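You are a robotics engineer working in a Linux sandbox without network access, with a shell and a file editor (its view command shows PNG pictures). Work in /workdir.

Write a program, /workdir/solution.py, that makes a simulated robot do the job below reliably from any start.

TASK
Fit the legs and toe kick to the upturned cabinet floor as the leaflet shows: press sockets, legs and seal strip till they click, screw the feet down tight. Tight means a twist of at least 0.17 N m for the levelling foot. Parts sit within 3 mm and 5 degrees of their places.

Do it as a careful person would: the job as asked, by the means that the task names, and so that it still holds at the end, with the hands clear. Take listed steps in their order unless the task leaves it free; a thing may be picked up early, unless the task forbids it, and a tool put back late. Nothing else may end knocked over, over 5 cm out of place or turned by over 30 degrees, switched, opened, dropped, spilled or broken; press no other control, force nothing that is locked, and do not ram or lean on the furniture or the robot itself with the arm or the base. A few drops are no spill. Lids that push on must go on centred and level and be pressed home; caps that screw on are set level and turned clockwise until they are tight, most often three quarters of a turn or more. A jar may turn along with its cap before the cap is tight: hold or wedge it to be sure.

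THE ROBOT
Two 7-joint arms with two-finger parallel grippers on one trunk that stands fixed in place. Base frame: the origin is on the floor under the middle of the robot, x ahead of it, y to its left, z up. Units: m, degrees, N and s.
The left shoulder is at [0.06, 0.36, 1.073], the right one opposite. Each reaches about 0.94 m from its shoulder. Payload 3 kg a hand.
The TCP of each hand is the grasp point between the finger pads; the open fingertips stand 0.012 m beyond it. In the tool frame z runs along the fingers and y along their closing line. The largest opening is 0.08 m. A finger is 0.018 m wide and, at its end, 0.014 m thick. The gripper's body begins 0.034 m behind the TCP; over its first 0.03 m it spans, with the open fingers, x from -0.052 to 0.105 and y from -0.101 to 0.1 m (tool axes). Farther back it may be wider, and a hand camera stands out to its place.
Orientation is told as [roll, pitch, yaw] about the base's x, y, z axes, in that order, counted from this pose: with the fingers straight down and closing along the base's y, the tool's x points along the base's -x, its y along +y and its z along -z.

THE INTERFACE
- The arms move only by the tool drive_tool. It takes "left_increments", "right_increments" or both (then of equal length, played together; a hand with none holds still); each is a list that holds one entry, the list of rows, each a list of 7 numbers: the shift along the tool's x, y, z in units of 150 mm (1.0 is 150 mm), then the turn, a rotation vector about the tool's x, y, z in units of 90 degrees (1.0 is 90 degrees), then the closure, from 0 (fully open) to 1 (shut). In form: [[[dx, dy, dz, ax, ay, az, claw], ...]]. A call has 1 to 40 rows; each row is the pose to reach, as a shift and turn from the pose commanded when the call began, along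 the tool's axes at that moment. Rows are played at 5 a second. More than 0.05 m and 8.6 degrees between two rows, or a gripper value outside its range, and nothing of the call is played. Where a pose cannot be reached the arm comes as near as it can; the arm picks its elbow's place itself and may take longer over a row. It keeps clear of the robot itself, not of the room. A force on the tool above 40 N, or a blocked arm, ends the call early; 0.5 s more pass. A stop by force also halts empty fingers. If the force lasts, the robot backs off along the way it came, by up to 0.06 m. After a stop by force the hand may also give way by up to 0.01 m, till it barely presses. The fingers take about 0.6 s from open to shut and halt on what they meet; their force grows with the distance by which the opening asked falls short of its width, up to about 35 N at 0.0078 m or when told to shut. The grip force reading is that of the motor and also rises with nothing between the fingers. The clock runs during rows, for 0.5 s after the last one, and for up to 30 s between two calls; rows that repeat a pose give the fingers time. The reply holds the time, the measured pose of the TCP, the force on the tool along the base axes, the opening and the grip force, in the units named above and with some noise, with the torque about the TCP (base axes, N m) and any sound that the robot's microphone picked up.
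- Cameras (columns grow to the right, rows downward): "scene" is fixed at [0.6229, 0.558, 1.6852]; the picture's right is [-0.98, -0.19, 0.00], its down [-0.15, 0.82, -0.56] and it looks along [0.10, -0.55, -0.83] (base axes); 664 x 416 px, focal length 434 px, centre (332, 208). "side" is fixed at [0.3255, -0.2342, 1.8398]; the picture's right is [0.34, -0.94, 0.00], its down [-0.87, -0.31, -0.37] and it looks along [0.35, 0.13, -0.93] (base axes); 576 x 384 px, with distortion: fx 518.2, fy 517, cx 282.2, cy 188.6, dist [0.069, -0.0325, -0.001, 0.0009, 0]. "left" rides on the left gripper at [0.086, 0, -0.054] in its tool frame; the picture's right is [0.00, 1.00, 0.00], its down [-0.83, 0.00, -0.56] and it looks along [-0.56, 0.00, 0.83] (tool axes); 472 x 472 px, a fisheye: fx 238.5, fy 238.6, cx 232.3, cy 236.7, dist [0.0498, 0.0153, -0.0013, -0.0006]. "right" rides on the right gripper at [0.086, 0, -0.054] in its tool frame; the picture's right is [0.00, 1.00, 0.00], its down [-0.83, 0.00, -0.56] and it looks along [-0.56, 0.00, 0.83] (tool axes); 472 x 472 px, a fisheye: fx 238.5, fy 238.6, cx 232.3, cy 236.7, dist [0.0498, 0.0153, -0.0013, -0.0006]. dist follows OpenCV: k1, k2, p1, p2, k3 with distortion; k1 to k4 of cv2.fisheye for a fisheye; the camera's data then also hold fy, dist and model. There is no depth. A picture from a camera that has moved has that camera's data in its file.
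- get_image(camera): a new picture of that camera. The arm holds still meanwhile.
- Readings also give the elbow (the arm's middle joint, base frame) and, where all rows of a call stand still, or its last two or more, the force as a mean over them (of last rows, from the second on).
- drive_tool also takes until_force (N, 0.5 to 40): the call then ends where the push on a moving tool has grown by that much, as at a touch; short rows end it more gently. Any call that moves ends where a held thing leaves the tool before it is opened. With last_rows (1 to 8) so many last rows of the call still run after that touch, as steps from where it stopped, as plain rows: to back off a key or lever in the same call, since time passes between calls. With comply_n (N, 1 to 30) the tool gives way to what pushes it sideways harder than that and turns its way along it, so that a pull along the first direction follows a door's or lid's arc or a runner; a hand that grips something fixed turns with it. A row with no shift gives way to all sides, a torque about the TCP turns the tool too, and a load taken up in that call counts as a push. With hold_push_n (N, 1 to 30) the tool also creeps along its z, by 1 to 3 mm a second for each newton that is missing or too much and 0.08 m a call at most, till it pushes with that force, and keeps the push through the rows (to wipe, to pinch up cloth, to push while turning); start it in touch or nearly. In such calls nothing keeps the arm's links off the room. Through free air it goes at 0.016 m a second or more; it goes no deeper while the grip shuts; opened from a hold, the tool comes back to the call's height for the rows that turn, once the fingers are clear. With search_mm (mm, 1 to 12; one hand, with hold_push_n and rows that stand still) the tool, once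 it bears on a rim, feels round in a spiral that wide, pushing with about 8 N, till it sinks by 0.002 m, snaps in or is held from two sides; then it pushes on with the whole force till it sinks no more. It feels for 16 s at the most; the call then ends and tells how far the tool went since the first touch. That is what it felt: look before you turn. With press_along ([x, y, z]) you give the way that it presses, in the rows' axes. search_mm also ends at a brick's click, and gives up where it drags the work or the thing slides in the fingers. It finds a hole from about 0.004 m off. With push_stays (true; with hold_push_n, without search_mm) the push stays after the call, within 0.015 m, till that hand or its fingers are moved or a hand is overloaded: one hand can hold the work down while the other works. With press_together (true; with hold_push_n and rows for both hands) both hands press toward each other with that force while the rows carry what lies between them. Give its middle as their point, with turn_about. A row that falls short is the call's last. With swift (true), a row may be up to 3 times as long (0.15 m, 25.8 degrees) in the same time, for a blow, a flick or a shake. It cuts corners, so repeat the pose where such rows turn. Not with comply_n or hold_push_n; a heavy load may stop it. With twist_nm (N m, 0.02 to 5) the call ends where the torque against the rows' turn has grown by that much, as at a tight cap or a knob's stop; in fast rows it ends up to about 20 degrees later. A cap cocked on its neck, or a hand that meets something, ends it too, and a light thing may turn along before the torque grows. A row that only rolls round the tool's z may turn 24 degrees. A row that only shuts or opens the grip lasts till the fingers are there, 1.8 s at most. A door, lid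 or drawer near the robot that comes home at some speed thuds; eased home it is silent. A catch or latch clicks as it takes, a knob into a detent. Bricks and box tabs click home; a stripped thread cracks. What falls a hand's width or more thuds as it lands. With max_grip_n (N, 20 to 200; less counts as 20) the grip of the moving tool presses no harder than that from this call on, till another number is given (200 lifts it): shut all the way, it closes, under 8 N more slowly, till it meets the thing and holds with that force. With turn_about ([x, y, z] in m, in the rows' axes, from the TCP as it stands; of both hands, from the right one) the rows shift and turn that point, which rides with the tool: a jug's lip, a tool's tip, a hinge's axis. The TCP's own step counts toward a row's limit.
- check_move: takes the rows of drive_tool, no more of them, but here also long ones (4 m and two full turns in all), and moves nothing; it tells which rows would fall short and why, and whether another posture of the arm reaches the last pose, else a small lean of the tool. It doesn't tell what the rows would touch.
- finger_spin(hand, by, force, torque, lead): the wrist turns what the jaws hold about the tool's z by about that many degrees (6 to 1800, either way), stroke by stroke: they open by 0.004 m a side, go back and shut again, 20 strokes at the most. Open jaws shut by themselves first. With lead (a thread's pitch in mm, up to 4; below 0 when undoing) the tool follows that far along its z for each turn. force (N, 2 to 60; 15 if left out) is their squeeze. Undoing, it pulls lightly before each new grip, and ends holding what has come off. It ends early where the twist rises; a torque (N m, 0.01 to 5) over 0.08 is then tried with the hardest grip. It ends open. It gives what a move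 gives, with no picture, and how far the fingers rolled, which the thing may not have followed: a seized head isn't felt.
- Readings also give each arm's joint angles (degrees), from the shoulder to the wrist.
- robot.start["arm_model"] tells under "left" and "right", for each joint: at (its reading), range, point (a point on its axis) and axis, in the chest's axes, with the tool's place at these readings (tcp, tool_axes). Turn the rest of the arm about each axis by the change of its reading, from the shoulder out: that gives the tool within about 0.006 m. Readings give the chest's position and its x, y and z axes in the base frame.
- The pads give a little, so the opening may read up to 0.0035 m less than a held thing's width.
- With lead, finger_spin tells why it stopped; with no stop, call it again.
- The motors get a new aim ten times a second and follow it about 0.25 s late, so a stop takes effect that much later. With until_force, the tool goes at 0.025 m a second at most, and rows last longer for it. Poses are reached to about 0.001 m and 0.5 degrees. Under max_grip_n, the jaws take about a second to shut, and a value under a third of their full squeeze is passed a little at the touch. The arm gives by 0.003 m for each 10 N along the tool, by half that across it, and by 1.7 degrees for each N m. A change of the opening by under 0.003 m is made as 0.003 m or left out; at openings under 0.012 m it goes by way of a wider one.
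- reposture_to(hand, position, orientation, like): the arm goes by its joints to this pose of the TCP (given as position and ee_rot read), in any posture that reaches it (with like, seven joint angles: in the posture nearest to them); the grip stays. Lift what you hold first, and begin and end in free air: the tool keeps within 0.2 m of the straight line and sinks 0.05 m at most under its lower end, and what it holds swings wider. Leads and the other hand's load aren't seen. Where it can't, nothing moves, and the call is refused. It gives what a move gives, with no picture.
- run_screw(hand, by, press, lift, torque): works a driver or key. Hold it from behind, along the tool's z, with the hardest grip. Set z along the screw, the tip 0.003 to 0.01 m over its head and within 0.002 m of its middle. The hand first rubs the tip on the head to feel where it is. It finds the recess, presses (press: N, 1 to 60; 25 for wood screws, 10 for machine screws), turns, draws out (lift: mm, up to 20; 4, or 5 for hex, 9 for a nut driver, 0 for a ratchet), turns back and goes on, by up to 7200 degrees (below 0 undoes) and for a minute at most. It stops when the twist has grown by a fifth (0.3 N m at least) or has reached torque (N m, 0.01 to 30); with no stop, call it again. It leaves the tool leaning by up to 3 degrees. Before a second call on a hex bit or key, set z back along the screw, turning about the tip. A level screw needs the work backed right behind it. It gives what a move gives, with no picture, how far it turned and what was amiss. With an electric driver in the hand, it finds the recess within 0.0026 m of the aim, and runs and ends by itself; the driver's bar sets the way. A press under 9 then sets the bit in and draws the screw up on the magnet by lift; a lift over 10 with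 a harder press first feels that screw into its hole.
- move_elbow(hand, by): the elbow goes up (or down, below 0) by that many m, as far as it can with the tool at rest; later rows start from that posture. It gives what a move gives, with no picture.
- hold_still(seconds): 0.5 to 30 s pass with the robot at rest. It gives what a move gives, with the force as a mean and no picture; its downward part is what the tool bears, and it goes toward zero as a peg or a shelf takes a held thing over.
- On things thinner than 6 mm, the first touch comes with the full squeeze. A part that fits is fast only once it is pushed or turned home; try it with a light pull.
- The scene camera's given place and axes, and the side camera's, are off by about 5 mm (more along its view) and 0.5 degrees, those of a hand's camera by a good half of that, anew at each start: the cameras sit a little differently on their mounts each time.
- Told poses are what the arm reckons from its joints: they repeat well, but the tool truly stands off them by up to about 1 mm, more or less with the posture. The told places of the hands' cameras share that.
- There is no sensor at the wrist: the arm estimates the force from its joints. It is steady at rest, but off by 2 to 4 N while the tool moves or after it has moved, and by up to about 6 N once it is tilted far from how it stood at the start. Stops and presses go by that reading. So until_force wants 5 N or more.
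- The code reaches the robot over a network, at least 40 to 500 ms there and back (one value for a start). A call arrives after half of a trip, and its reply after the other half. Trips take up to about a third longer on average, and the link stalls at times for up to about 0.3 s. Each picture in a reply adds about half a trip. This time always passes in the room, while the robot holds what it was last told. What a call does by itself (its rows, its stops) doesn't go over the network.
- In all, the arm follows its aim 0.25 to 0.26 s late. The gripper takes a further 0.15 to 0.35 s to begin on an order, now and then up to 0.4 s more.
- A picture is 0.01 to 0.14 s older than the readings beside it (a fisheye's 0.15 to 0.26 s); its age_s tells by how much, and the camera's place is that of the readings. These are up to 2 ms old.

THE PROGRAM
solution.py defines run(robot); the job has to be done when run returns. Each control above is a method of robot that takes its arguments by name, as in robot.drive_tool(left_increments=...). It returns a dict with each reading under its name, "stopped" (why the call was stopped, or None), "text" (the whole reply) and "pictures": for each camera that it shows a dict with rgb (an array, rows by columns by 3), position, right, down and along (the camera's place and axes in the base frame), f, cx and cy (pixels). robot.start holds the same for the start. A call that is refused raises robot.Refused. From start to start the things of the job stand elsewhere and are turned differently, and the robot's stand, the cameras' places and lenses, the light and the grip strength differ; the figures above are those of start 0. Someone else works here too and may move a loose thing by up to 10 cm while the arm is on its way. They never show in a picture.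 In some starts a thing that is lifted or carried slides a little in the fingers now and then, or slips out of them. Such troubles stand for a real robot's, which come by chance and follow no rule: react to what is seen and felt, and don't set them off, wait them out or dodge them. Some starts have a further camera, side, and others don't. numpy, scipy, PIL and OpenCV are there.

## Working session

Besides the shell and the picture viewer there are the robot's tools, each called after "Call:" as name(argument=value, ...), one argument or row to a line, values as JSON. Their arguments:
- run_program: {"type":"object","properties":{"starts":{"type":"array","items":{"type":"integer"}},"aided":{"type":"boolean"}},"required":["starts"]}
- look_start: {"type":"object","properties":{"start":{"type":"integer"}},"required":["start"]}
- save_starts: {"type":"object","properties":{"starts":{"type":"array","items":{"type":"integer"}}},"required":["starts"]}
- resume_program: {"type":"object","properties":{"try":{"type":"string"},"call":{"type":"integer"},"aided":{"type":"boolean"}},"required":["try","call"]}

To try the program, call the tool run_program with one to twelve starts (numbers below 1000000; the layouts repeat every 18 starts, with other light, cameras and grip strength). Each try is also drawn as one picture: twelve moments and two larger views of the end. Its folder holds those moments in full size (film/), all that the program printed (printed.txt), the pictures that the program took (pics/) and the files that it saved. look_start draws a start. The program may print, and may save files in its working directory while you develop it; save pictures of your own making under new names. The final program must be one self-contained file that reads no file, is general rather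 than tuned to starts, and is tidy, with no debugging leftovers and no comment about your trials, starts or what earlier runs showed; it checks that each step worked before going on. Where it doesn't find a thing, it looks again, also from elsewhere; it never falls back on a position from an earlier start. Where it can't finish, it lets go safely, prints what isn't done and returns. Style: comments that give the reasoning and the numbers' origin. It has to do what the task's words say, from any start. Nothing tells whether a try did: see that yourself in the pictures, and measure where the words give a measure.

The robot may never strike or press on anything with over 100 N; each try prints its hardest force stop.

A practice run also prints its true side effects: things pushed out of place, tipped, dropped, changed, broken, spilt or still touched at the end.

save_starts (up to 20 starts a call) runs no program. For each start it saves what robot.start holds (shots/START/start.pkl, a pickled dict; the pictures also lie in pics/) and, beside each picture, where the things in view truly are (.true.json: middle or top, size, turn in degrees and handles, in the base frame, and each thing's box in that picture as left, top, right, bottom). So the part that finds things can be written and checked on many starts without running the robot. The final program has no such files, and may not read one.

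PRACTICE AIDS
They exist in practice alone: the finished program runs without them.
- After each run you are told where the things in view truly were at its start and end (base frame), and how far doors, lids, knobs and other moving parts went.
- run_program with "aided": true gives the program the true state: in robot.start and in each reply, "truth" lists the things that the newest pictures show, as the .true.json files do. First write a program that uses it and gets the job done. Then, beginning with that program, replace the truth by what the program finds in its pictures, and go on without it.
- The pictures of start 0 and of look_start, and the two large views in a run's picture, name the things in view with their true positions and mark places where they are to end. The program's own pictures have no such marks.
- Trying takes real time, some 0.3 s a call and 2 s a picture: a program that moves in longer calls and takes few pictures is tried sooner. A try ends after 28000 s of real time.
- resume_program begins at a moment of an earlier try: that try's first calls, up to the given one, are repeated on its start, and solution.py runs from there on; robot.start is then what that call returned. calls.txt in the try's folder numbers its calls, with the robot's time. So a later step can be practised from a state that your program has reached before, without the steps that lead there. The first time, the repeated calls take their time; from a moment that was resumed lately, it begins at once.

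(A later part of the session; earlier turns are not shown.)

```bash
cd /workdir/dev; ls; ls src; wc -l src/*; cat build.sh; cat L; cat C; ls ../runs | tail -20
```

```text
C
L
base0.py
base1.py
build.sh
cal.py
cal005.pkl
cal017.pkl
cam0.py
corr0_l.npy
corr0_r.npy
debug.py
e1.py
e10.py
e11.py
e12.py
e13.py
e2.py
e3.py
e4.py
e5.py
e6.py
e7.py
e8.py
e9.py
geo.py
lib.py
mont.py
src
t1.py
t10.py
t11.py
t2.py
t3.py
t4.py
t5.py
t6.py
t7.py
t8.py
t9.py
tp.py
tq.py
tw.py
10_geometry.py
20_parts.py
30_vision.py
35_search.py
40_arm.py
50_world.py
60_job.py
  207 src/10_geometry.py
   83 src/20_parts.py
  210 src/30_vision.py
  174 src/35_search.py
  184 src/40_arm.py
  254 src/50_world.py
  444 src/60_job.py
 1556 total
#!/bin/bash
cd /workdir/dev
if [ "$1" = final ]; then cat src/*.py > ../solution.py
else (cat src/*.py; echo; echo "TRACE='set_up survey choose_grasp take hand_over lay_down install set_on check_hold check_fitted screw_down press_home back_off right_up'.split()"; cat debug.py; [ -n "$1" ] && cat "$1") > ../solution.py; fi
python3 -m py_compile ../solution.py && wc -l ../solution.py
#!/bin/bash
# L rundir [from] [to] : log without the calls
grep -v "^\[.*\]     \. \|survey\|   look" /workdir/runs/$1*/log.txt | awk -v a=${2:-0} -v b=${3:-99999} '{s=substr($0,2,4)+0; if(substr($0,1,1)!="[" || (s>=a && s<=b)) print}' | cut -c1-${W:-200}
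#!/bin/bash
cat /workdir/runs/$1*/log.txt | awk -v a=${2:-0} -v b=${3:-99999} '{s=substr($0,2,4)+0; if(s>=a && s<=b) print}' | sed 's/  */ /g; s/stopped in row//; s/the force on the tool changed by as much as was asked.*/touch/' | cut -c1-${W:-230}
006_start0
007_start0
008_start0
009_start0
010_start0
011_start0
012_start0
013_start0
014_start0
015_start0
016_start0
017_start0
018_start0
019_start0
020_start0
021_start0
022_start0
023_start7
024_start4
024_start7
```

```bash
cd /workdir/dev; cat src/00* src/10* src/20*
```

```text
import copy
import dataclasses
import functools
import itertools

import cv2
import numpy as np
from scipy.optimize import least_squares
from scipy.spatial import ConvexHull, cKDTree
from scipy.spatial.transform import Rotation

# ---------------------------------------------------------------------------------------------
# Geometry. A pose is a 4 x 4 matrix; lengths are in metres and angles in degrees.
# ---------------------------------------------------------------------------------------------
MM = 0.001
X, Y, Z = np.eye(3)


def shift(offset):
    pose = np.eye(4)
    pose[:3, 3] = offset
    return pose


def spin(axis, degrees, about=(0, 0, 0)):
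    pose = np.eye(4)
    pose[:3, :3] = cv2.Rodrigues(np.radians(degrees) * np.asarray(axis, float))[0]
    pose[:3, 3] = about - pose[:3, :3] @ about
    return pose


def inverse(pose):
    return np.linalg.inv(pose)


def apply(pose, points):
    return np.asarray(points) @ pose[:3, :3].T + pose[:3, 3]


def place(pose):
    return pose[:3, 3].copy()


def put(pose, point):
    """The same orientation at another place."""
    return shift(point - place(pose)) @ pose


def norm(vectors):
    return np.linalg.norm(vectors, axis=-1)


def unit(vectors):
    return vectors / (norm(vectors)[..., None] + 1e-12)


def wrap(degrees, period=360):
    return (degrees + period / 2) % period - period / 2


def bearing(vector):
    return np.degrees(np.arctan2(vector[1], vector[0]))


def angle(a, b):
    return np.degrees(np.arccos(np.clip(unit(a) @ unit(b), -1, 1)))


def rotation_vector(pose):
    return Rotation.from_matrix(pose[:3, :3]).as_rotvec(degrees=True)


def swing(a, b, about=(0, 0, 0)):
    """The shortest turn that takes direction a to direction b."""
    return spin(unit(np.cross(a, b)), angle(a, b), about)


def nudge(step, about=(0, 0, 0)):
    """Six numbers, a shift and a rotation vector, as a pose."""
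    return shift(step[:3]) @ spin(step[3:], 1, about)


class Solid:
    """The convex hull of some points (mm). Every shape is made of a few of these."""

    def __init__(self, points):
        points = np.asarray(points, float) * MM
        hull = ConvexHull(points)
        self.corners, self.centre = points[hull.vertices], points[hull.vertices].mean(0)
        self.facets, self.facet_planes = points[hull.simplices], hull.equations
        planes = np.unique(hull.equations.round(7), axis=0)
        self.normals, self.offsets = planes[:, :3], -planes[:, 3]
        self.neighbours, self.radius = hull.neighbors, norm(self.corners - self.centre).max()

    def may_hide(self, eye, other):
        """A quick test: do the balls round the two overlap, as seen from the eye?"""
        a, b = self.centre - eye, other.centre - eye
        far_a, far_b = (a @ a) ** 0.5, (b @ b) ** 0.5
        apart = a / far_a - b / far_b
        return (apart @ apart) ** 0.5 < 1.5 * (self.radius / far_a + other.radius / far_b)

    def gap(self, points):
        """Distance from the outside, a little too small off the edges; below 0 inside."""
        return (points @ self.normals.T - self.offsets).max(-1)

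    def entry(self, eye, points, grow):
        """Where each ray from the eye enters (1 = at its point); infinite for a miss."""
        slope = (points - eye) @ self.normals.T + 1e-12
        reach = (self.offsets + grow - self.normals @ eye) / slope
        enter = np.where(slope < 0, reach, 0).max(-1)
        leave = np.where(slope > 0, reach, np.inf).min(-1)
        return np.where(enter < leave, enter, np.inf)

    def rim(self, eye, spacing):
        """Points on the edges between facets seen and unseen, and the way out at each."""
        seen = self.facet_planes @ np.r_[eye, 1] > 0
        facet, opposite = np.nonzero(seen[:, None] & ~seen[self.neighbours])
        start = self.facets[facet, (opposite + 1) % 3]
        run = self.facets[facet, (opposite + 2) % 3] - start
        ends = np.cumsum(norm(run))
        marks = np.arange(spacing / 2, norm(run).sum(), spacing)
        edge = np.searchsorted(ends, marks)
        points = start[edge] + run[edge] * (1 - (ends[edge] - marks) / norm(run)[edge])[:, None]
        out = unit(np.cross(points - eye, run[edge]))
        return points, out * np.sign(((points - self.centre) * out).sum(1))[:, None]

    @functools.cache
    def skin(self, spacing):
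        """Points all over the surface, about one to a cube of that size, and the corners."""
        points = []
        for facet in self.facets:
            count = int(2 * norm(facet - facet[[1, 2, 0]]).max() / spacing) + 1
            i, j = np.triu_indices(count + 1)
            points.append(np.c_[i, j - i, count - j] / count @ facet)
        points = np.concatenate(points)
        outer_first = points[np.argsort(-norm(points - self.centre))]
        _, first = np.unique((outer_first / spacing).round(), axis=0, return_index=True)
        return outer_first[first]


def box(x, y, z, chamfer=0):
    """Each of x, y and z is a range, or the half width of a centred one."""
    ranges = np.array([r if np.ndim(r) else (-r, r) for r in (x, y, z)], float)
    inner = ranges + [chamfer, -chamfer]
    return Solid([corner for axis in np.eye(3, dtype=bool)
                  for corner in itertools.product(*np.where(axis[:, None], ranges, inner))])


def lathe(*profile, x=0, y=0, sides=36):
    """A body of revolution about z, from (radius, height) pairs."""
    turn = np.arange(sides) * 2 * np.pi / sides
    return Solid([(x + r * np.cos(t), y + r * np.sin(t), z) for r, z in profile for t in turn])


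class Thing:
    """Solids at a pose. `kind` is the Kind of a part, or None for anything else."""

    def __init__(self, solids, pose, kind=None):
        self.solids, self.pose, self.kind = solids, pose, kind
        self.corners = np.concatenate([solid.corners for solid in solids])
        self.local_centre = (self.corners.min(0) + self.corners.max(0)) / 2
        self.radius = norm(self.corners - self.local_centre).max()

    @property
    def centre(self):
        return apply(self.pose, self.local_centre)

    def at(self, pose):
        twin = copy.copy(self)
        twin.pose = pose
        return twin

    def heights(self):
        z = apply(self.pose, self.corners)[:, 2]
        return z.min(), z.max()

    def gap(self, points, within):
        """The least distance to any of the points, or `within` if that is less."""
        near = apply(inverse(self.pose), points[norm(points - self.centre) < self.radius + within])
        return min(solid.gap(near).min(initial=within) for solid in self.solids)

    def entry(self, eye, points, grow=0.0):
        back = inverse(self.pose)
        eye, points = apply(back, eye), apply(back, points)
        return np.min([solid.entry(eye, points, grow) for solid in self.solids], axis=0)

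    def outline(self, eye, spacing):
        """Points on the silhouette as seen from the eye, and the way out at each."""
        eye = apply(inverse(self.pose), eye)
        rims = []
        for solid in self.solids:
            points, out = solid.rim(eye, spacing)
            free = np.ones(len(points), bool)
            for other in self.solids:
                if other is not solid and other.may_hide(eye, solid):
                    free &= np.isinf(other.entry(eye, points + 0.2 * MM * out, 0))
            rims.append((points[free], out[free]))
        points, out = (np.concatenate(column) for column in zip(*rims))
        return apply(self.pose, points), out @ self.pose[:3, :3].T

    def skin(self, spacing):
        return apply(self.pose, np.concatenate([solid.skin(spacing) for solid in self.solids]))

    def core(self):
        """Points well inside the main solid."""
        main = self.solids[0]
        return apply(self.pose, 0.7 * main.skin(6 * MM) + 0.3 * main.centre)


# ---------------------------------------------------------------------------------------------
# The parts, the cabinet floor and the hand. All sizes (mm) are measured from close pictures.
# A part's frame has its origin at the middle of its underside, as it stands when fitted.
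# ---------------------------------------------------------------------------------------------
@dataclasses.dataclass(eq=False)
class Kind:
    name: str
    count: int
    solids: list        # the main one comes first
    period: int         # it fits the same after this turn about z; 0: after any turn
    rests: list         # ways to lie on a flat top, as turns; the usual one comes first
    shade: tuple        # least and most brightness, as a share of the bench's
    width: float        # where it is gripped, mm
    handle: float       # height of the pads' middle on it, mm
    seat: float         # height of its origin over the panel once fitted, mm
    entry: float        # how far above that it first meets what takes it, mm

    def at(self, pose):
        return Thing(self.solids, pose, self)

    def resting(self, rest, x, y, yaw, ground):
        thing = self.at(spin(Z, yaw) @ self.rests[rest])
        return thing.at(shift([x, y, ground] - thing.centre * [1, 1, 0]
                              - thing.heights()[0] * Z) @ thing.pose)


UPRIGHT, ON_SIDE, UPSIDE_DOWN = np.eye(4), spin(Y, 90), spin(Y, 180)
PEGS = list(itertools.product((-16, 16), repeat=2))
CLIP_X, CLIP_Y = 95, 38         # the clips' middles, along the toe kick and off it



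def clip(x):
    """One of the toe kick's C-shaped clips, with its stem and its plate."""
    ring = [Solid([(x + r * np.cos(t), CLIP_Y + r * np.sin(t), z) for r in (16.8, 19.7)
                   for t in np.radians([start, start + 19]) for z in (44, 56)])
            for start in range(47, 313, 19)]
    return ring + [box((x - 6, x + 6), (8, 20), (44, 56)), box((x - 19, x + 19), (8, 10), (36, 63))]


SOCKET = Kind('socket', 4, [box(25.2, 25.2, (10.5, 18), 1.4), lathe((20.3, 15), (20.3, 40))]
              + [lathe((3, 0), (4, 2), (4, 11), x=x, y=y, sides=8) for x, y in PEGS],
              period=90, rests=[UPRIGHT], shade=(0, 0.7), width=40.5, handle=30, seat=-10, entry=10)
LEG = Kind('leg', 4, [lathe((14.1, 0), (16.2, 2.1), (16.2, 59.4), (13.4, 62.2)),
                      lathe((10.7, 61), (10.7, 73), (9.7, 74))],
           period=0, rests=[ON_SIDE], shade=(0.5, 3), width=32, handle=49, seat=8, entry=22)
FOOT = Kind('foot', 4, [lathe((25.4, 19), (25.4, 32)), lathe((14.5, 0), (14.5, 20))],
            period=0, rests=[UPRIGHT], shade=(0, 0.9), width=50, handle=26, seat=70, entry=12)
BOARD = Kind('toe kick', 1, [box(134, 8, (0, 80))] + clip(CLIP_X) + clip(-CLIP_X),
             period=360, rests=[UPRIGHT], shade=(0.3, 5), width=16, handle=63, seat=0, entry=38)
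STRIP = Kind('seal strip', 1, [box(134, 10.3, (0, 13)), box(134, 1.5, (12, 21))],
             period=180, rests=[UPRIGHT], shade=(0.4, 4), width=20.5, handle=9, seat=69.5, entry=10.5)
KINDS = [SOCKET, LEG, BOARD, FOOT, STRIP]       # in the leaflet's order

# The panel's frame: origin at the middle of its top, x away from its front edge.
PANEL = [box(125, 134, (-18, 0))]
STATIONS = np.array([(86, 95, 0), (86, -95, 0), (-44, 95, 0), (-44, -95, 0)]) * MM
HOLES = np.array([station + np.array([x, y, 0]) * MM for station in STATIONS for x, y in PEGS])
HOLE = [lathe((4.7, -0.1), (4.7, 0), sides=24)]
CORNER_BLOCKS = [box(sorted((85 * x, 140 * x)), sorted((95 * y, 149 * y)), (-18, -3))
                 for x in (1, -1) for y in (1, -1)]

# The leaflet's stand is a wedge; its origin is at the middle of its front edge.
LEAFLET = [Solid([(x, y, z) for x, z in ((0, 0), (193, 0), (193, 265)) for y in (-210, 210)])]


@functools.cache
def hand_solids(opening):
    """The hand in the tool frame at an opening in whole mm; its camera sees the first five."""
    half = opening / 2
    solids = []
    for side in (1, -1):
        solids.append(box(9, sorted((side * half, side * (half + 14))), (-5, 12.5)))
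        solids.append(Solid([(x, side * (half + y), z) for x in (-11, 11)
                             for y, z in ((0, -5), (14, -5), (27, -20), (27, -34), (0, -34))]))
    body = Solid([(side * x, y, z) for side in (1, -1) for y in (-102, 102)
                  for x, z in ((21, -34), (33, -100))])
    plug, camera, stay = (box((-52, -25), 17, (-80, -45)), box((74, 108), 16, (-85, -48)),
                          box((30, 80), 10, (-100, -70)))
    wrist, knob = lathe((48, -260), (48, -100), sides=16), box(95, 28, (-150, -115))
    return solids + [body, plug, camera, stay, wrist, knob]cat: 'src/00*': No such file or directory
```

```bash
cd /workdir/dev; cat src/30* src/35*
```

```text
# ---------------------------------------------------------------------------------------------
# Seeing. Parts are found by colour and then measured by fitting their outlines to the edges.
# ---------------------------------------------------------------------------------------------
def sample(image, pixels):
    pixels = pixels.astype(np.float32)
    flat = pixels.reshape(-1, pixels.shape[-2] if pixels.ndim > 2 else 1, 2)
    values = cv2.remap(image, flat, None, cv2.INTER_LINEAR)
    return values.reshape(pixels.shape[:-1] + image.shape[2:])


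def ramp(values, zero, one):
    return np.clip((values - zero) / (one - zero), 0, 1)


class View:
    """One picture of a hand's fisheye camera. `mount` corrects the camera's told pose."""

    def __init__(self, picture, mount, tool, opening, drift=0.0):
        axes = np.array([picture['right'], picture['down'], picture['along']]).T
        self.told = shift(np.asarray(picture['position']) - drift)
        self.told[:3, :3] = Rotation.from_matrix(axes).as_matrix()
        self.remount(mount)
        self.focal = np.array([picture['f'], picture['fy']])
        self.middle = np.array([picture['cx'], picture['cy']])
        self.lens = np.r_[picture['dist'][::-1], 1]
        self.rgb = np.asarray(picture['rgb'], np.float32)
        # The body and the fingers hide things; the camera's own housing does not.
        self.hand = Thing(hand_solids(round(opening / MM))[:5], tool)
        red, green, blue = cv2.split(cv2.GaussianBlur(self.rgb, (0, 0), 0.8))
        self.bright = (red + green + blue) / 3
        # The bench is brown and every part is not. The unequal offsets make black count as cold.
        # The hand's white body, in the picture's last rows, gives the camera's colour cast.
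        body = np.s_[-45:-15, 170:300]
        warm = np.log((red + 2) / (blue + 8))
        self.warm = warm - np.median(warm[body])
        brown = self.bright[(self.warm > 0.35) & (self.bright > 15)]
        self.bench_bright = np.median(brown) if len(brown) > 500 else np.median(self.bright) / 2
        tint = np.log((green + 6) ** 2 / (red + 6) / (blue + 6)) / 2
        self.green = ramp(tint - np.median(tint[body]), 0.04, 0.10) * ramp(self.warm, 0.35, 0.2)
        tone = np.log(cv2.GaussianBlur(self.rgb, (0, 0), 0.6) + 12)
        self.tone = np.dstack([tone, 1.5 * (tone[..., 0] - tone[..., 2])])

    def remount(self, mount):
        self.pose = self.told @ nudge(mount)
        self.eye = place(self.pose)

    def pixels(self, points):
        ray = (points - self.eye) @ self.pose[:3, :3]
        off = np.hypot(ray[..., 0], ray[..., 1]) + 1e-12
        theta = np.arctan2(off, ray[..., 2])
        scale = theta * np.polyval(self.lens, np.minimum(theta, 1.5) ** 2) / off
        return ray[..., :2] * scale[..., None] * self.focal + self.middle

    def shows(self, points, others=()):
        """Which points lie inside the picture's circle and are hidden by nothing."""
        pixels = self.pixels(points)
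        size = np.array(self.bright.shape[::-1])
        seen = ((pixels > 4) & (pixels < size - 5)).all(-1)
        seen &= norm((pixels - self.middle) / self.focal) < 1.06
        seen &= self.hand.entry(self.eye, points, 2.5 * MM) > 1
        for other in others:
            seen &= other.entry(self.eye, points, 1.5 * MM) > 1
        return seen

    def onto(self, points, height):
        """Where the rays through the points meet a level plane."""
        rays = points - self.eye
        return self.eye + rays * ((height - self.eye[2]) / np.minimum(rays[..., 2:], -1e-3))


def grid(low, high, height, pitch):
    x, y = np.meshgrid(np.arange(low[0], high[0], pitch), np.arange(low[1], high[1], pitch),
                       indexing='ij')
    return np.dstack([x, y, np.full_like(x, height)])


def find_holes(view, middle, half):
    """The middles of round dark spots of a peg hole's size (9.4 mm) on a level plane."""
    pitch = 0.5 * MM
    points = grid(middle - half, middle + half, middle[2], pitch)
    flat = sample(view.rgb, view.pixels(points)).mean(2)
    surround = cv2.morphologyEx(cv2.GaussianBlur(flat, (0, 0), 1.5), cv2.MORPH_CLOSE,
                                cv2.getStructuringElement(cv2.MORPH_ELLIPSE, (33, 33)))
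    dark = 1 - flat / (surround + 1)
    _, labels, stats, _ = cv2.connectedComponentsWithStats((dark > 0.4).astype(np.uint8))
    holes = []
    for label, (left, top, width, height, area) in enumerate(stats):
        if 13 <= min(width, height) and max(width, height) <= 24 and area > 0.62 * width * height:
            near = np.s_[max(top - 3, 0):top + height + 3, max(left - 3, 0):left + width + 3]
            weight = ramp(dark[near], 0.2, 0.6)
            weight *= cv2.dilate((labels[near] == label).astype(np.uint8), np.ones((5, 5)))
            holes.append(np.tensordot(weight, points[near], 2) / weight.sum())
    holes = np.reshape(holes, (-1, 3))
    return holes[view.shows(holes)]


def pair_holes(holes, panel, within):
    """The holes that belong to the panel's pattern, and their numbers in it."""
    apart = norm(holes[:, None, :2] - apply(panel, HOLES)[:, :2])
    known = apart.min(1) < within
    return holes[known], apart.argmin(1)[known]


def match_panel(holes):
    """The pose of the panel, front toward the robot, that explains most holes, and how many."""
    best = None, 0
    for hole, mine, yaw in itertools.product(holes, HOLES, range(-30, 31, 2)):
        panel = shift(hole) @ spin(Z, yaw) @ shift(-mine)
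        count = len(set(pair_holes(holes, panel, 6 * MM)[1]))
        if count > best[1]:
            best = panel, count
    return best


def calibrate(views, panel, height=None):
    """The camera's mount and the panel's pose that together explain the holes in all views."""
    sightings = []
    for view in views:
        holes, numbers = pair_holes(find_holes(view, place(panel), 0.17), panel, 13 * MM)
        sightings.append((view, view.pixels(holes), HOLES[numbers]))

    def moved(x):
        rise = x[8] if height is None else height - panel[2, 3]
        return shift([x[6], x[7], rise]) @ panel @ spin(Z, x[9])

    def misfit(x):
        errors = []
        for view, pixels, holes in sightings:
            view.remount(x[:6])
            errors.append(view.pixels(apply(moved(x), holes)) - pixels)
        return np.concatenate(errors).ravel()

    if sum(len(pixels) >= 8 for _, pixels, _ in sightings) < 3:
        return None
    best = least_squares(misfit, np.zeros(10), x_scale=[MM] * 3 + [0.2] * 3 + [MM] * 3 + [0.2],
                         loss='soft_l1', f_scale=0.3)
    return (best.x[:6], moved(best.x)) if np.median(abs(misfit(best.x))) < 0.3 else None


def edge_offsets(view, things, others, window):
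    """For points on the things' outlines: how far off (pixels) the picture has its edge."""
    rims = []
    for thing in things:
        spacing = max(norm(thing.centre - view.eye) / view.focal[0] * 3, thing.radius / 40)
        points, out = thing.outline(view.eye, spacing)
        seen = view.shows(points, [other for other in (*things, *others) if other is not thing])
        rims.append((points[seen], out[seen], len(points)))
    points, out = (np.concatenate([rim[i] for rim in rims]) for i in (0, 1))
    pixels = view.pixels(points)
    lens = np.stack([view.pixels(points + 1e-5 * axis) - pixels for axis in (X, Y, Z)], -1) / 1e-5
    along = np.einsum('nij,nj->ni', lens, np.cross(out, unit(points - view.eye)))
    normal = unit(along[:, ::-1] * [1, -1])
    rate = np.einsum('ni,nij->nj', normal, lens)        # pixels along the normal per metre moved
    reach = np.maximum(window * norm(rate), 1.5)[:, None]
    steps = np.arange(-14, 14.1, 0.5)
    profile = sample(view.tone, pixels[:, None] + steps[:, None] * normal[:, None])
    slope = norm(profile[:, 2:] - profile[:, :-2])
    steps = steps[1:-1]
    peak = (slope[:, 1:-1] >= slope[:, :-2]) & (slope[:, 1:-1] > slope[:, 2:])
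    # Glints and shadows make edges too; the step from a part to the brown bench counts extra.
    warming = np.clip(profile[:, 4:, 3] - profile[:, :-4, 3], 0, 0.6)
    near = np.maximum(1 - (steps[1:-1] / reach / 1.3) ** 2, 0)
    merit = (np.minimum(slope[:, 1:-1], 0.5) + warming) * peak * near
    best = merit.argmax(1) + 1
    before, top, after = (slope[np.arange(len(best)), best + i] for i in (-1, 0, 1))
    offset = steps[best] + 0.25 * (before - after) / np.minimum(before - 2 * top + after, -1e-6)
    weight = ramp(top, 0.06, 0.2) * (merit.max(1, initial=0) > 0)
    return points, rate, offset, weight, sum(rim[2] for rim in rims)


class Fit:
    """Moves a rigid group of things till their outlines lie on the edges in the views.

    `doubt` says how far (three shifts, three turns, in the pose `axes`) they may be off.
    """

    def __init__(self, views, things, doubt, axes, others=(), windows=(5, 4, 3, 2, 1.2, 0.8)):
        doubt, step = np.asarray(doubt, float), np.zeros(6)
        for window in windows:
            self.motion = axes @ nudge(step) @ inverse(axes)
            now = [thing.at(self.motion @ thing.pose) for thing in things]
            found = [edge_offsets(view, now, others, window * MM) for view in views]
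            points, rate, offset, weight = (np.concatenate(c) for c in list(zip(*found))[:4])
            lever = np.cross(points - place(axes), rate)
            slopes = np.c_[rate @ axes[:3, :3], np.radians(lever @ axes[:3, :3])] * doubt
            so_far = np.divide(step, doubt, out=np.zeros(6), where=doubt > 0)
            change = np.zeros(6)
            scale = np.maximum(window * MM * norm(rate), 1.0)
            for tighten in (1, 0.6, 0.4, 0.3):
                # Neighbouring points err together, so each counts as good to a pixel only.
                trust = weight / (1 + ((offset - slopes @ change) / (scale * tighten)) ** 2) ** 2
                normal = slopes.T @ (slopes * trust[:, None]) + np.eye(6)
                change = np.linalg.solve(normal, slopes.T @ (trust * offset) - so_far)
            step = step + change * doubt
        self.step = step
        self.motion = axes @ nudge(step) @ inverse(axes)
        self.spread = np.sqrt(np.diag(np.linalg.inv(normal))) * doubt
        self.seen = len(points) / sum(count for *_, count in found)
        self.support = (weight * (abs(offset - slopes @ change) < 1.0)).sum() / max(len(points), 1)
        self.residual = offset - slopes @ change, weight, points


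def fit_resting(views, thing, others, doubt=10 * MM):
    """Measures a thing that rests on something level: it can only slide and turn."""
    upright_round = thing.kind and thing.kind.period == 0 and abs(thing.pose[2, 2]) > 0.9
    fit = Fit(views, [thing], [doubt, doubt, 0, 0, 0, 0 if upright_round else 15],
              shift(thing.centre), others)
    return thing.at(fit.motion @ thing.pose), fit


class Bench:
    """The bench top: its height, its front, back and right edges, and the panel lying on it."""

    def __init__(self, panel, views):
        self.panel, self.height = panel, panel[2, 3] - 18 * MM
        points = grid(place(panel) - 0.7, place(panel) + 0.7, self.height, 5 * MM)
        brown = np.any([(sample(view.warm, view.pixels(points)) > 0.3) & view.shows(points)
                        for view in views], axis=0).astype(np.uint8)
        brown = cv2.morphologyEx(brown, cv2.MORPH_OPEN, np.ones((5, 5)))    # drops the floor's print
        rows, columns = (np.flatnonzero(count > 0.25 * count.max())
                         for count in (brown.sum(1), brown.sum(0)))
        self.low, self.high = points[rows[0], columns[0], :2], points[rows[-1], columns[-1], :2]

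    def on_panel(self, points, margin=0.0):
        local = apply(inverse(self.panel), points)[..., :2]
        return (abs(local) < PANEL[0].corners.max(0)[:2] + margin).all(-1)

    def holds(self, points, margin=0.0):
        return ((points[..., :2] > self.low + margin) & (points[..., :2] < self.high - margin)).all(-1)

    def foreground(self, view, points):
        """+1 where a thing hides the bench or the panel, -1 where none does, 0 if unknown."""
        pixels = view.pixels(points)
        warm, bright = sample(view.warm, pixels), sample(view.bright, pixels)
        seen = view.shows(points) & self.holds(view.onto(points, self.height))
        thing = ramp(warm, 0.35, 0.15)
        over = seen & self.on_panel(view.onto(points, self.panel[2, 3]))
        if over.sum() > 100:    # the panel is white: things on it are darker or bluer
            darker = ramp(bright / np.percentile(bright[over], 70), 0.55, 0.35)
            bluer = ramp(warm - np.median(warm[over]), -0.10, -0.18)
            thing = np.where(over, np.maximum(darker, bluer), thing)
        return (2 * thing - 1) * seen


def candidates(view, model, area, bench):
    """Rough poses at which the model's silhouette is filled and the band round it is not."""
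    long = model.radius > 0.1
    pitch, step = (3.5 * MM, 3) if long else (2 * MM, 15)
    tile = 40       # cells; a silhouette changes little within a tile
    half = int(model.radius * 1.45 / pitch) + 8
    level = model.centre[2]
    points = grid(area[0] - half * pitch, area[1] + (half + tile) * pitch, level, pitch)
    if model.kind is BOARD:
        image = (2 * sample(view.green, view.pixels(points)) - 1) * view.shows(points)
    else:
        image = bench.foreground(view, points)
    image = image.astype(np.float32)
    period = 180 if long else (model.kind.period or step) if abs(model.pose[2, 2]) > 0.9 else 360
    band = cv2.getStructuringElement(cv2.MORPH_ELLIPSE, (7, 7))
    cells = np.indices((2 * half + 1, 2 * half + 1)).transpose(1, 2, 0)
    found = []
    for i, j in itertools.product(*(range(0, int(n) + 1, tile) for n in (area[1] - area[0]) / pitch)):
        patch = image[i:i + tile + 2 * half, j:j + tile + 2 * half]
        if (patch[half - 6:6 - half, half - 6:6 - half] > 0.5).sum() < 20:
            continue
        middle = points[i + half + tile // 2, j + half + tile // 2] * [1, 1, 0]
        scores, poses = [], []
        for yaw in range(0, period, step):
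            poses.append(shift(middle) @ spin(Z, yaw) @ model.pose)
            inside = np.zeros(cells.shape[:2], np.uint8)
            for solid in model.solids[:2]:
                flat = (view.onto(apply(poses[-1], solid.corners), level) - middle) / pitch + half
                hull = cv2.convexHull((flat[:, 1::-1] * 8).round().astype(np.int32))
                cv2.fillConvexPoly(inside, hull, 1, shift=3)
            around, inside = cv2.dilate(inside, band) - inside, cv2.erode(inside, band[2:5, 2:5])
            if long and inside.any():   # only the ends tell where it lies along its length
                along = abs((cells - cells[inside > 0].mean(0)) @ spin(Z, yaw)[:2, 0])
                ends = 1 + 4 * (along > along[inside > 0].max() - 3)
                inside, around = inside * ends, around * ends
            template = inside / max(inside.sum(), 1) - 0.7 * around / max(around.sum(), 1)
            scores.append(cv2.matchTemplate(patch, template.astype(np.float32), cv2.TM_CCORR))
        best, turn = np.max(scores, 0), np.argmax(scores, 0)
        for a, b in zip(*np.nonzero((best >= cv2.dilate(best, np.ones((11, 11)))) & (best > 0.9))):
            offset = np.array([a - tile // 2, b - tile // 2, 0]) * pitch
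            found.append((best[a, b], model.at(shift(offset) @ poses[turn[a, b]])))
    kept = []
    for _, thing in sorted(found, key=lambda entry: -entry[0]):
        if all(norm(thing.centre - other.centre) > 0.015 for other in kept):
            kept.append(thing)
    return kept


def lookalikes(thing):
    """The thing, and the same turned end for end where a silhouette hardly tells them apart."""
    if thing.kind not in (LEG, BOARD):
        return [thing]
    middle = apply(thing.pose, thing.solids[0].centre if thing.kind is BOARD else thing.local_centre)
    return [thing, thing.at(spin(Z, 180, middle) @ thing.pose)]


def shade_fits(view, thing, others):
    """Whether the thing's pixels have its kind's colour: not the bench's, and black or grey."""
    core = thing.core()
    core = core[view.shows(core, others)]
    if len(core) < 10:
        return False
    share = np.median(sample(view.bright, view.pixels(core))) / view.bench_bright
    green, warm = sample(view.green, view.pixels(core)).mean(), sample(view.warm, view.pixels(core))
    return (thing.kind.shade[0] <= share <= thing.kind.shade[1]
            and np.percentile(warm, 70) < 0.25 and (thing.kind is not LEG or np.median(warm) < -0.06)
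            and (green > 0.5) == (thing.kind is BOARD))


def judge(views, thing, others):
    """The thing as the best view measures it, and how well the views bear it out (0 to 1)."""
    fits = []
    for view in views:
        if view.shows(apply(thing.pose, thing.solids[0].corners), others).mean() > 0.2:
            fitted, fit = fit_resting([view], thing, others)
            if fit.seen > 0.4 and shade_fits(view, fitted, others):
                pinned = fit.spread[:2].max() < 1.5 * MM    # a long part's end is among the edges
                fits.append((fit.seen ** 3 / norm(thing.centre - view.eye) ** 2, pinned,
                             fit.support, fitted))
    if not any(pinned for _, pinned, _, _ in fits):
        return thing, 0.0
    weights, pinned, supports, things = zip(*fits)
    best = np.argmax(np.prod([weights, pinned, supports], axis=0))
    return things[best], np.average(supports, weights=weights)


def overlap(a, b):
    """Whether the two would fill the same space."""
    return (norm(a.centre - b.centre) < a.radius + b.radius
            and min(a.gap(b.core(), 0), b.gap(a.core(), 0)) < -MM)


def find_parts(views, models, area, bench, known):
    """All things like the models within the area (two corners) that are not among the known."""
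    found = []
    # Tall things first, since they hide the others.
    for group in ([m for m in models if m.kind is BOARD], [m for m in models if m.kind is not BOARD]):
        before, rough = known + found, []
        for model, view in itertools.product(group, views):
            free = [thing for thing in candidates(view, model, area, bench)
                    if bench.holds(thing.centre, -0.01) and shade_fits(view, thing, before)
                    and not any(overlap(thing, other) for other in before)]
            for thing in free[:3 if model.radius > 0.1 else 8]:
                rough += lookalikes(fit_resting([view], thing, before)[0])
        judged = [judge(views, thing, before) for thing in rough]
        for thing, support in sorted(judged, key=lambda entry: -entry[1]):
            if support > 0.55 and not any(overlap(thing, other) for other in known + found):
                thing.support = support
                found.append(thing)
    return found


def find_leaflet(views, bench):
    """The leaflet's stand, from the white patch that it makes on the bench behind the panel."""
    best, best_support = None, 0.3
    for behind, aside in itertools.product((0.14, 0.16, 0.18), np.arange(-0.06, 0.121, 0.02)):
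        stand = Thing(LEAFLET, bench.panel @ shift([behind, aside, -18 * MM]))
        fit = Fit(views, [stand], [0.02, 0.02, 0, 0, 0, 1], shift(stand.centre), windows=(12, 8, 4, 3))
        if fit.support > best_support:
            best, best_support = stand.at(fit.motion @ stand.pose), fit.support
    if best: best.support = best_support
    return best


def find_clutter(views, bench, known):
    """Points filling whatever else stands on the bench: no view sees bare bench through them."""
    levels, below = [], True
    for height in (8, 16, 30, 45, 60):
        points = grid(bench.low, bench.high, bench.height + height * MM, 6 * MM)
        votes = np.array([bench.foreground(view, points) for view in views])
        for view, vote in zip(views, votes):
            for thing in known:
                hidden = vote > 0
                vote[hidden] = np.where(thing.entry(view.eye, points[hidden], 8 * MM) < 9, -1, 1)
        filled = below & (votes >= 0).all(0) & ((votes > 0).sum(0) >= 2)
        below = cv2.morphologyEx(filled.astype(np.uint8), cv2.MORPH_OPEN, np.ones((2, 2))) > 0
        levels.append(points[below])
    return np.concatenate(levels)
```

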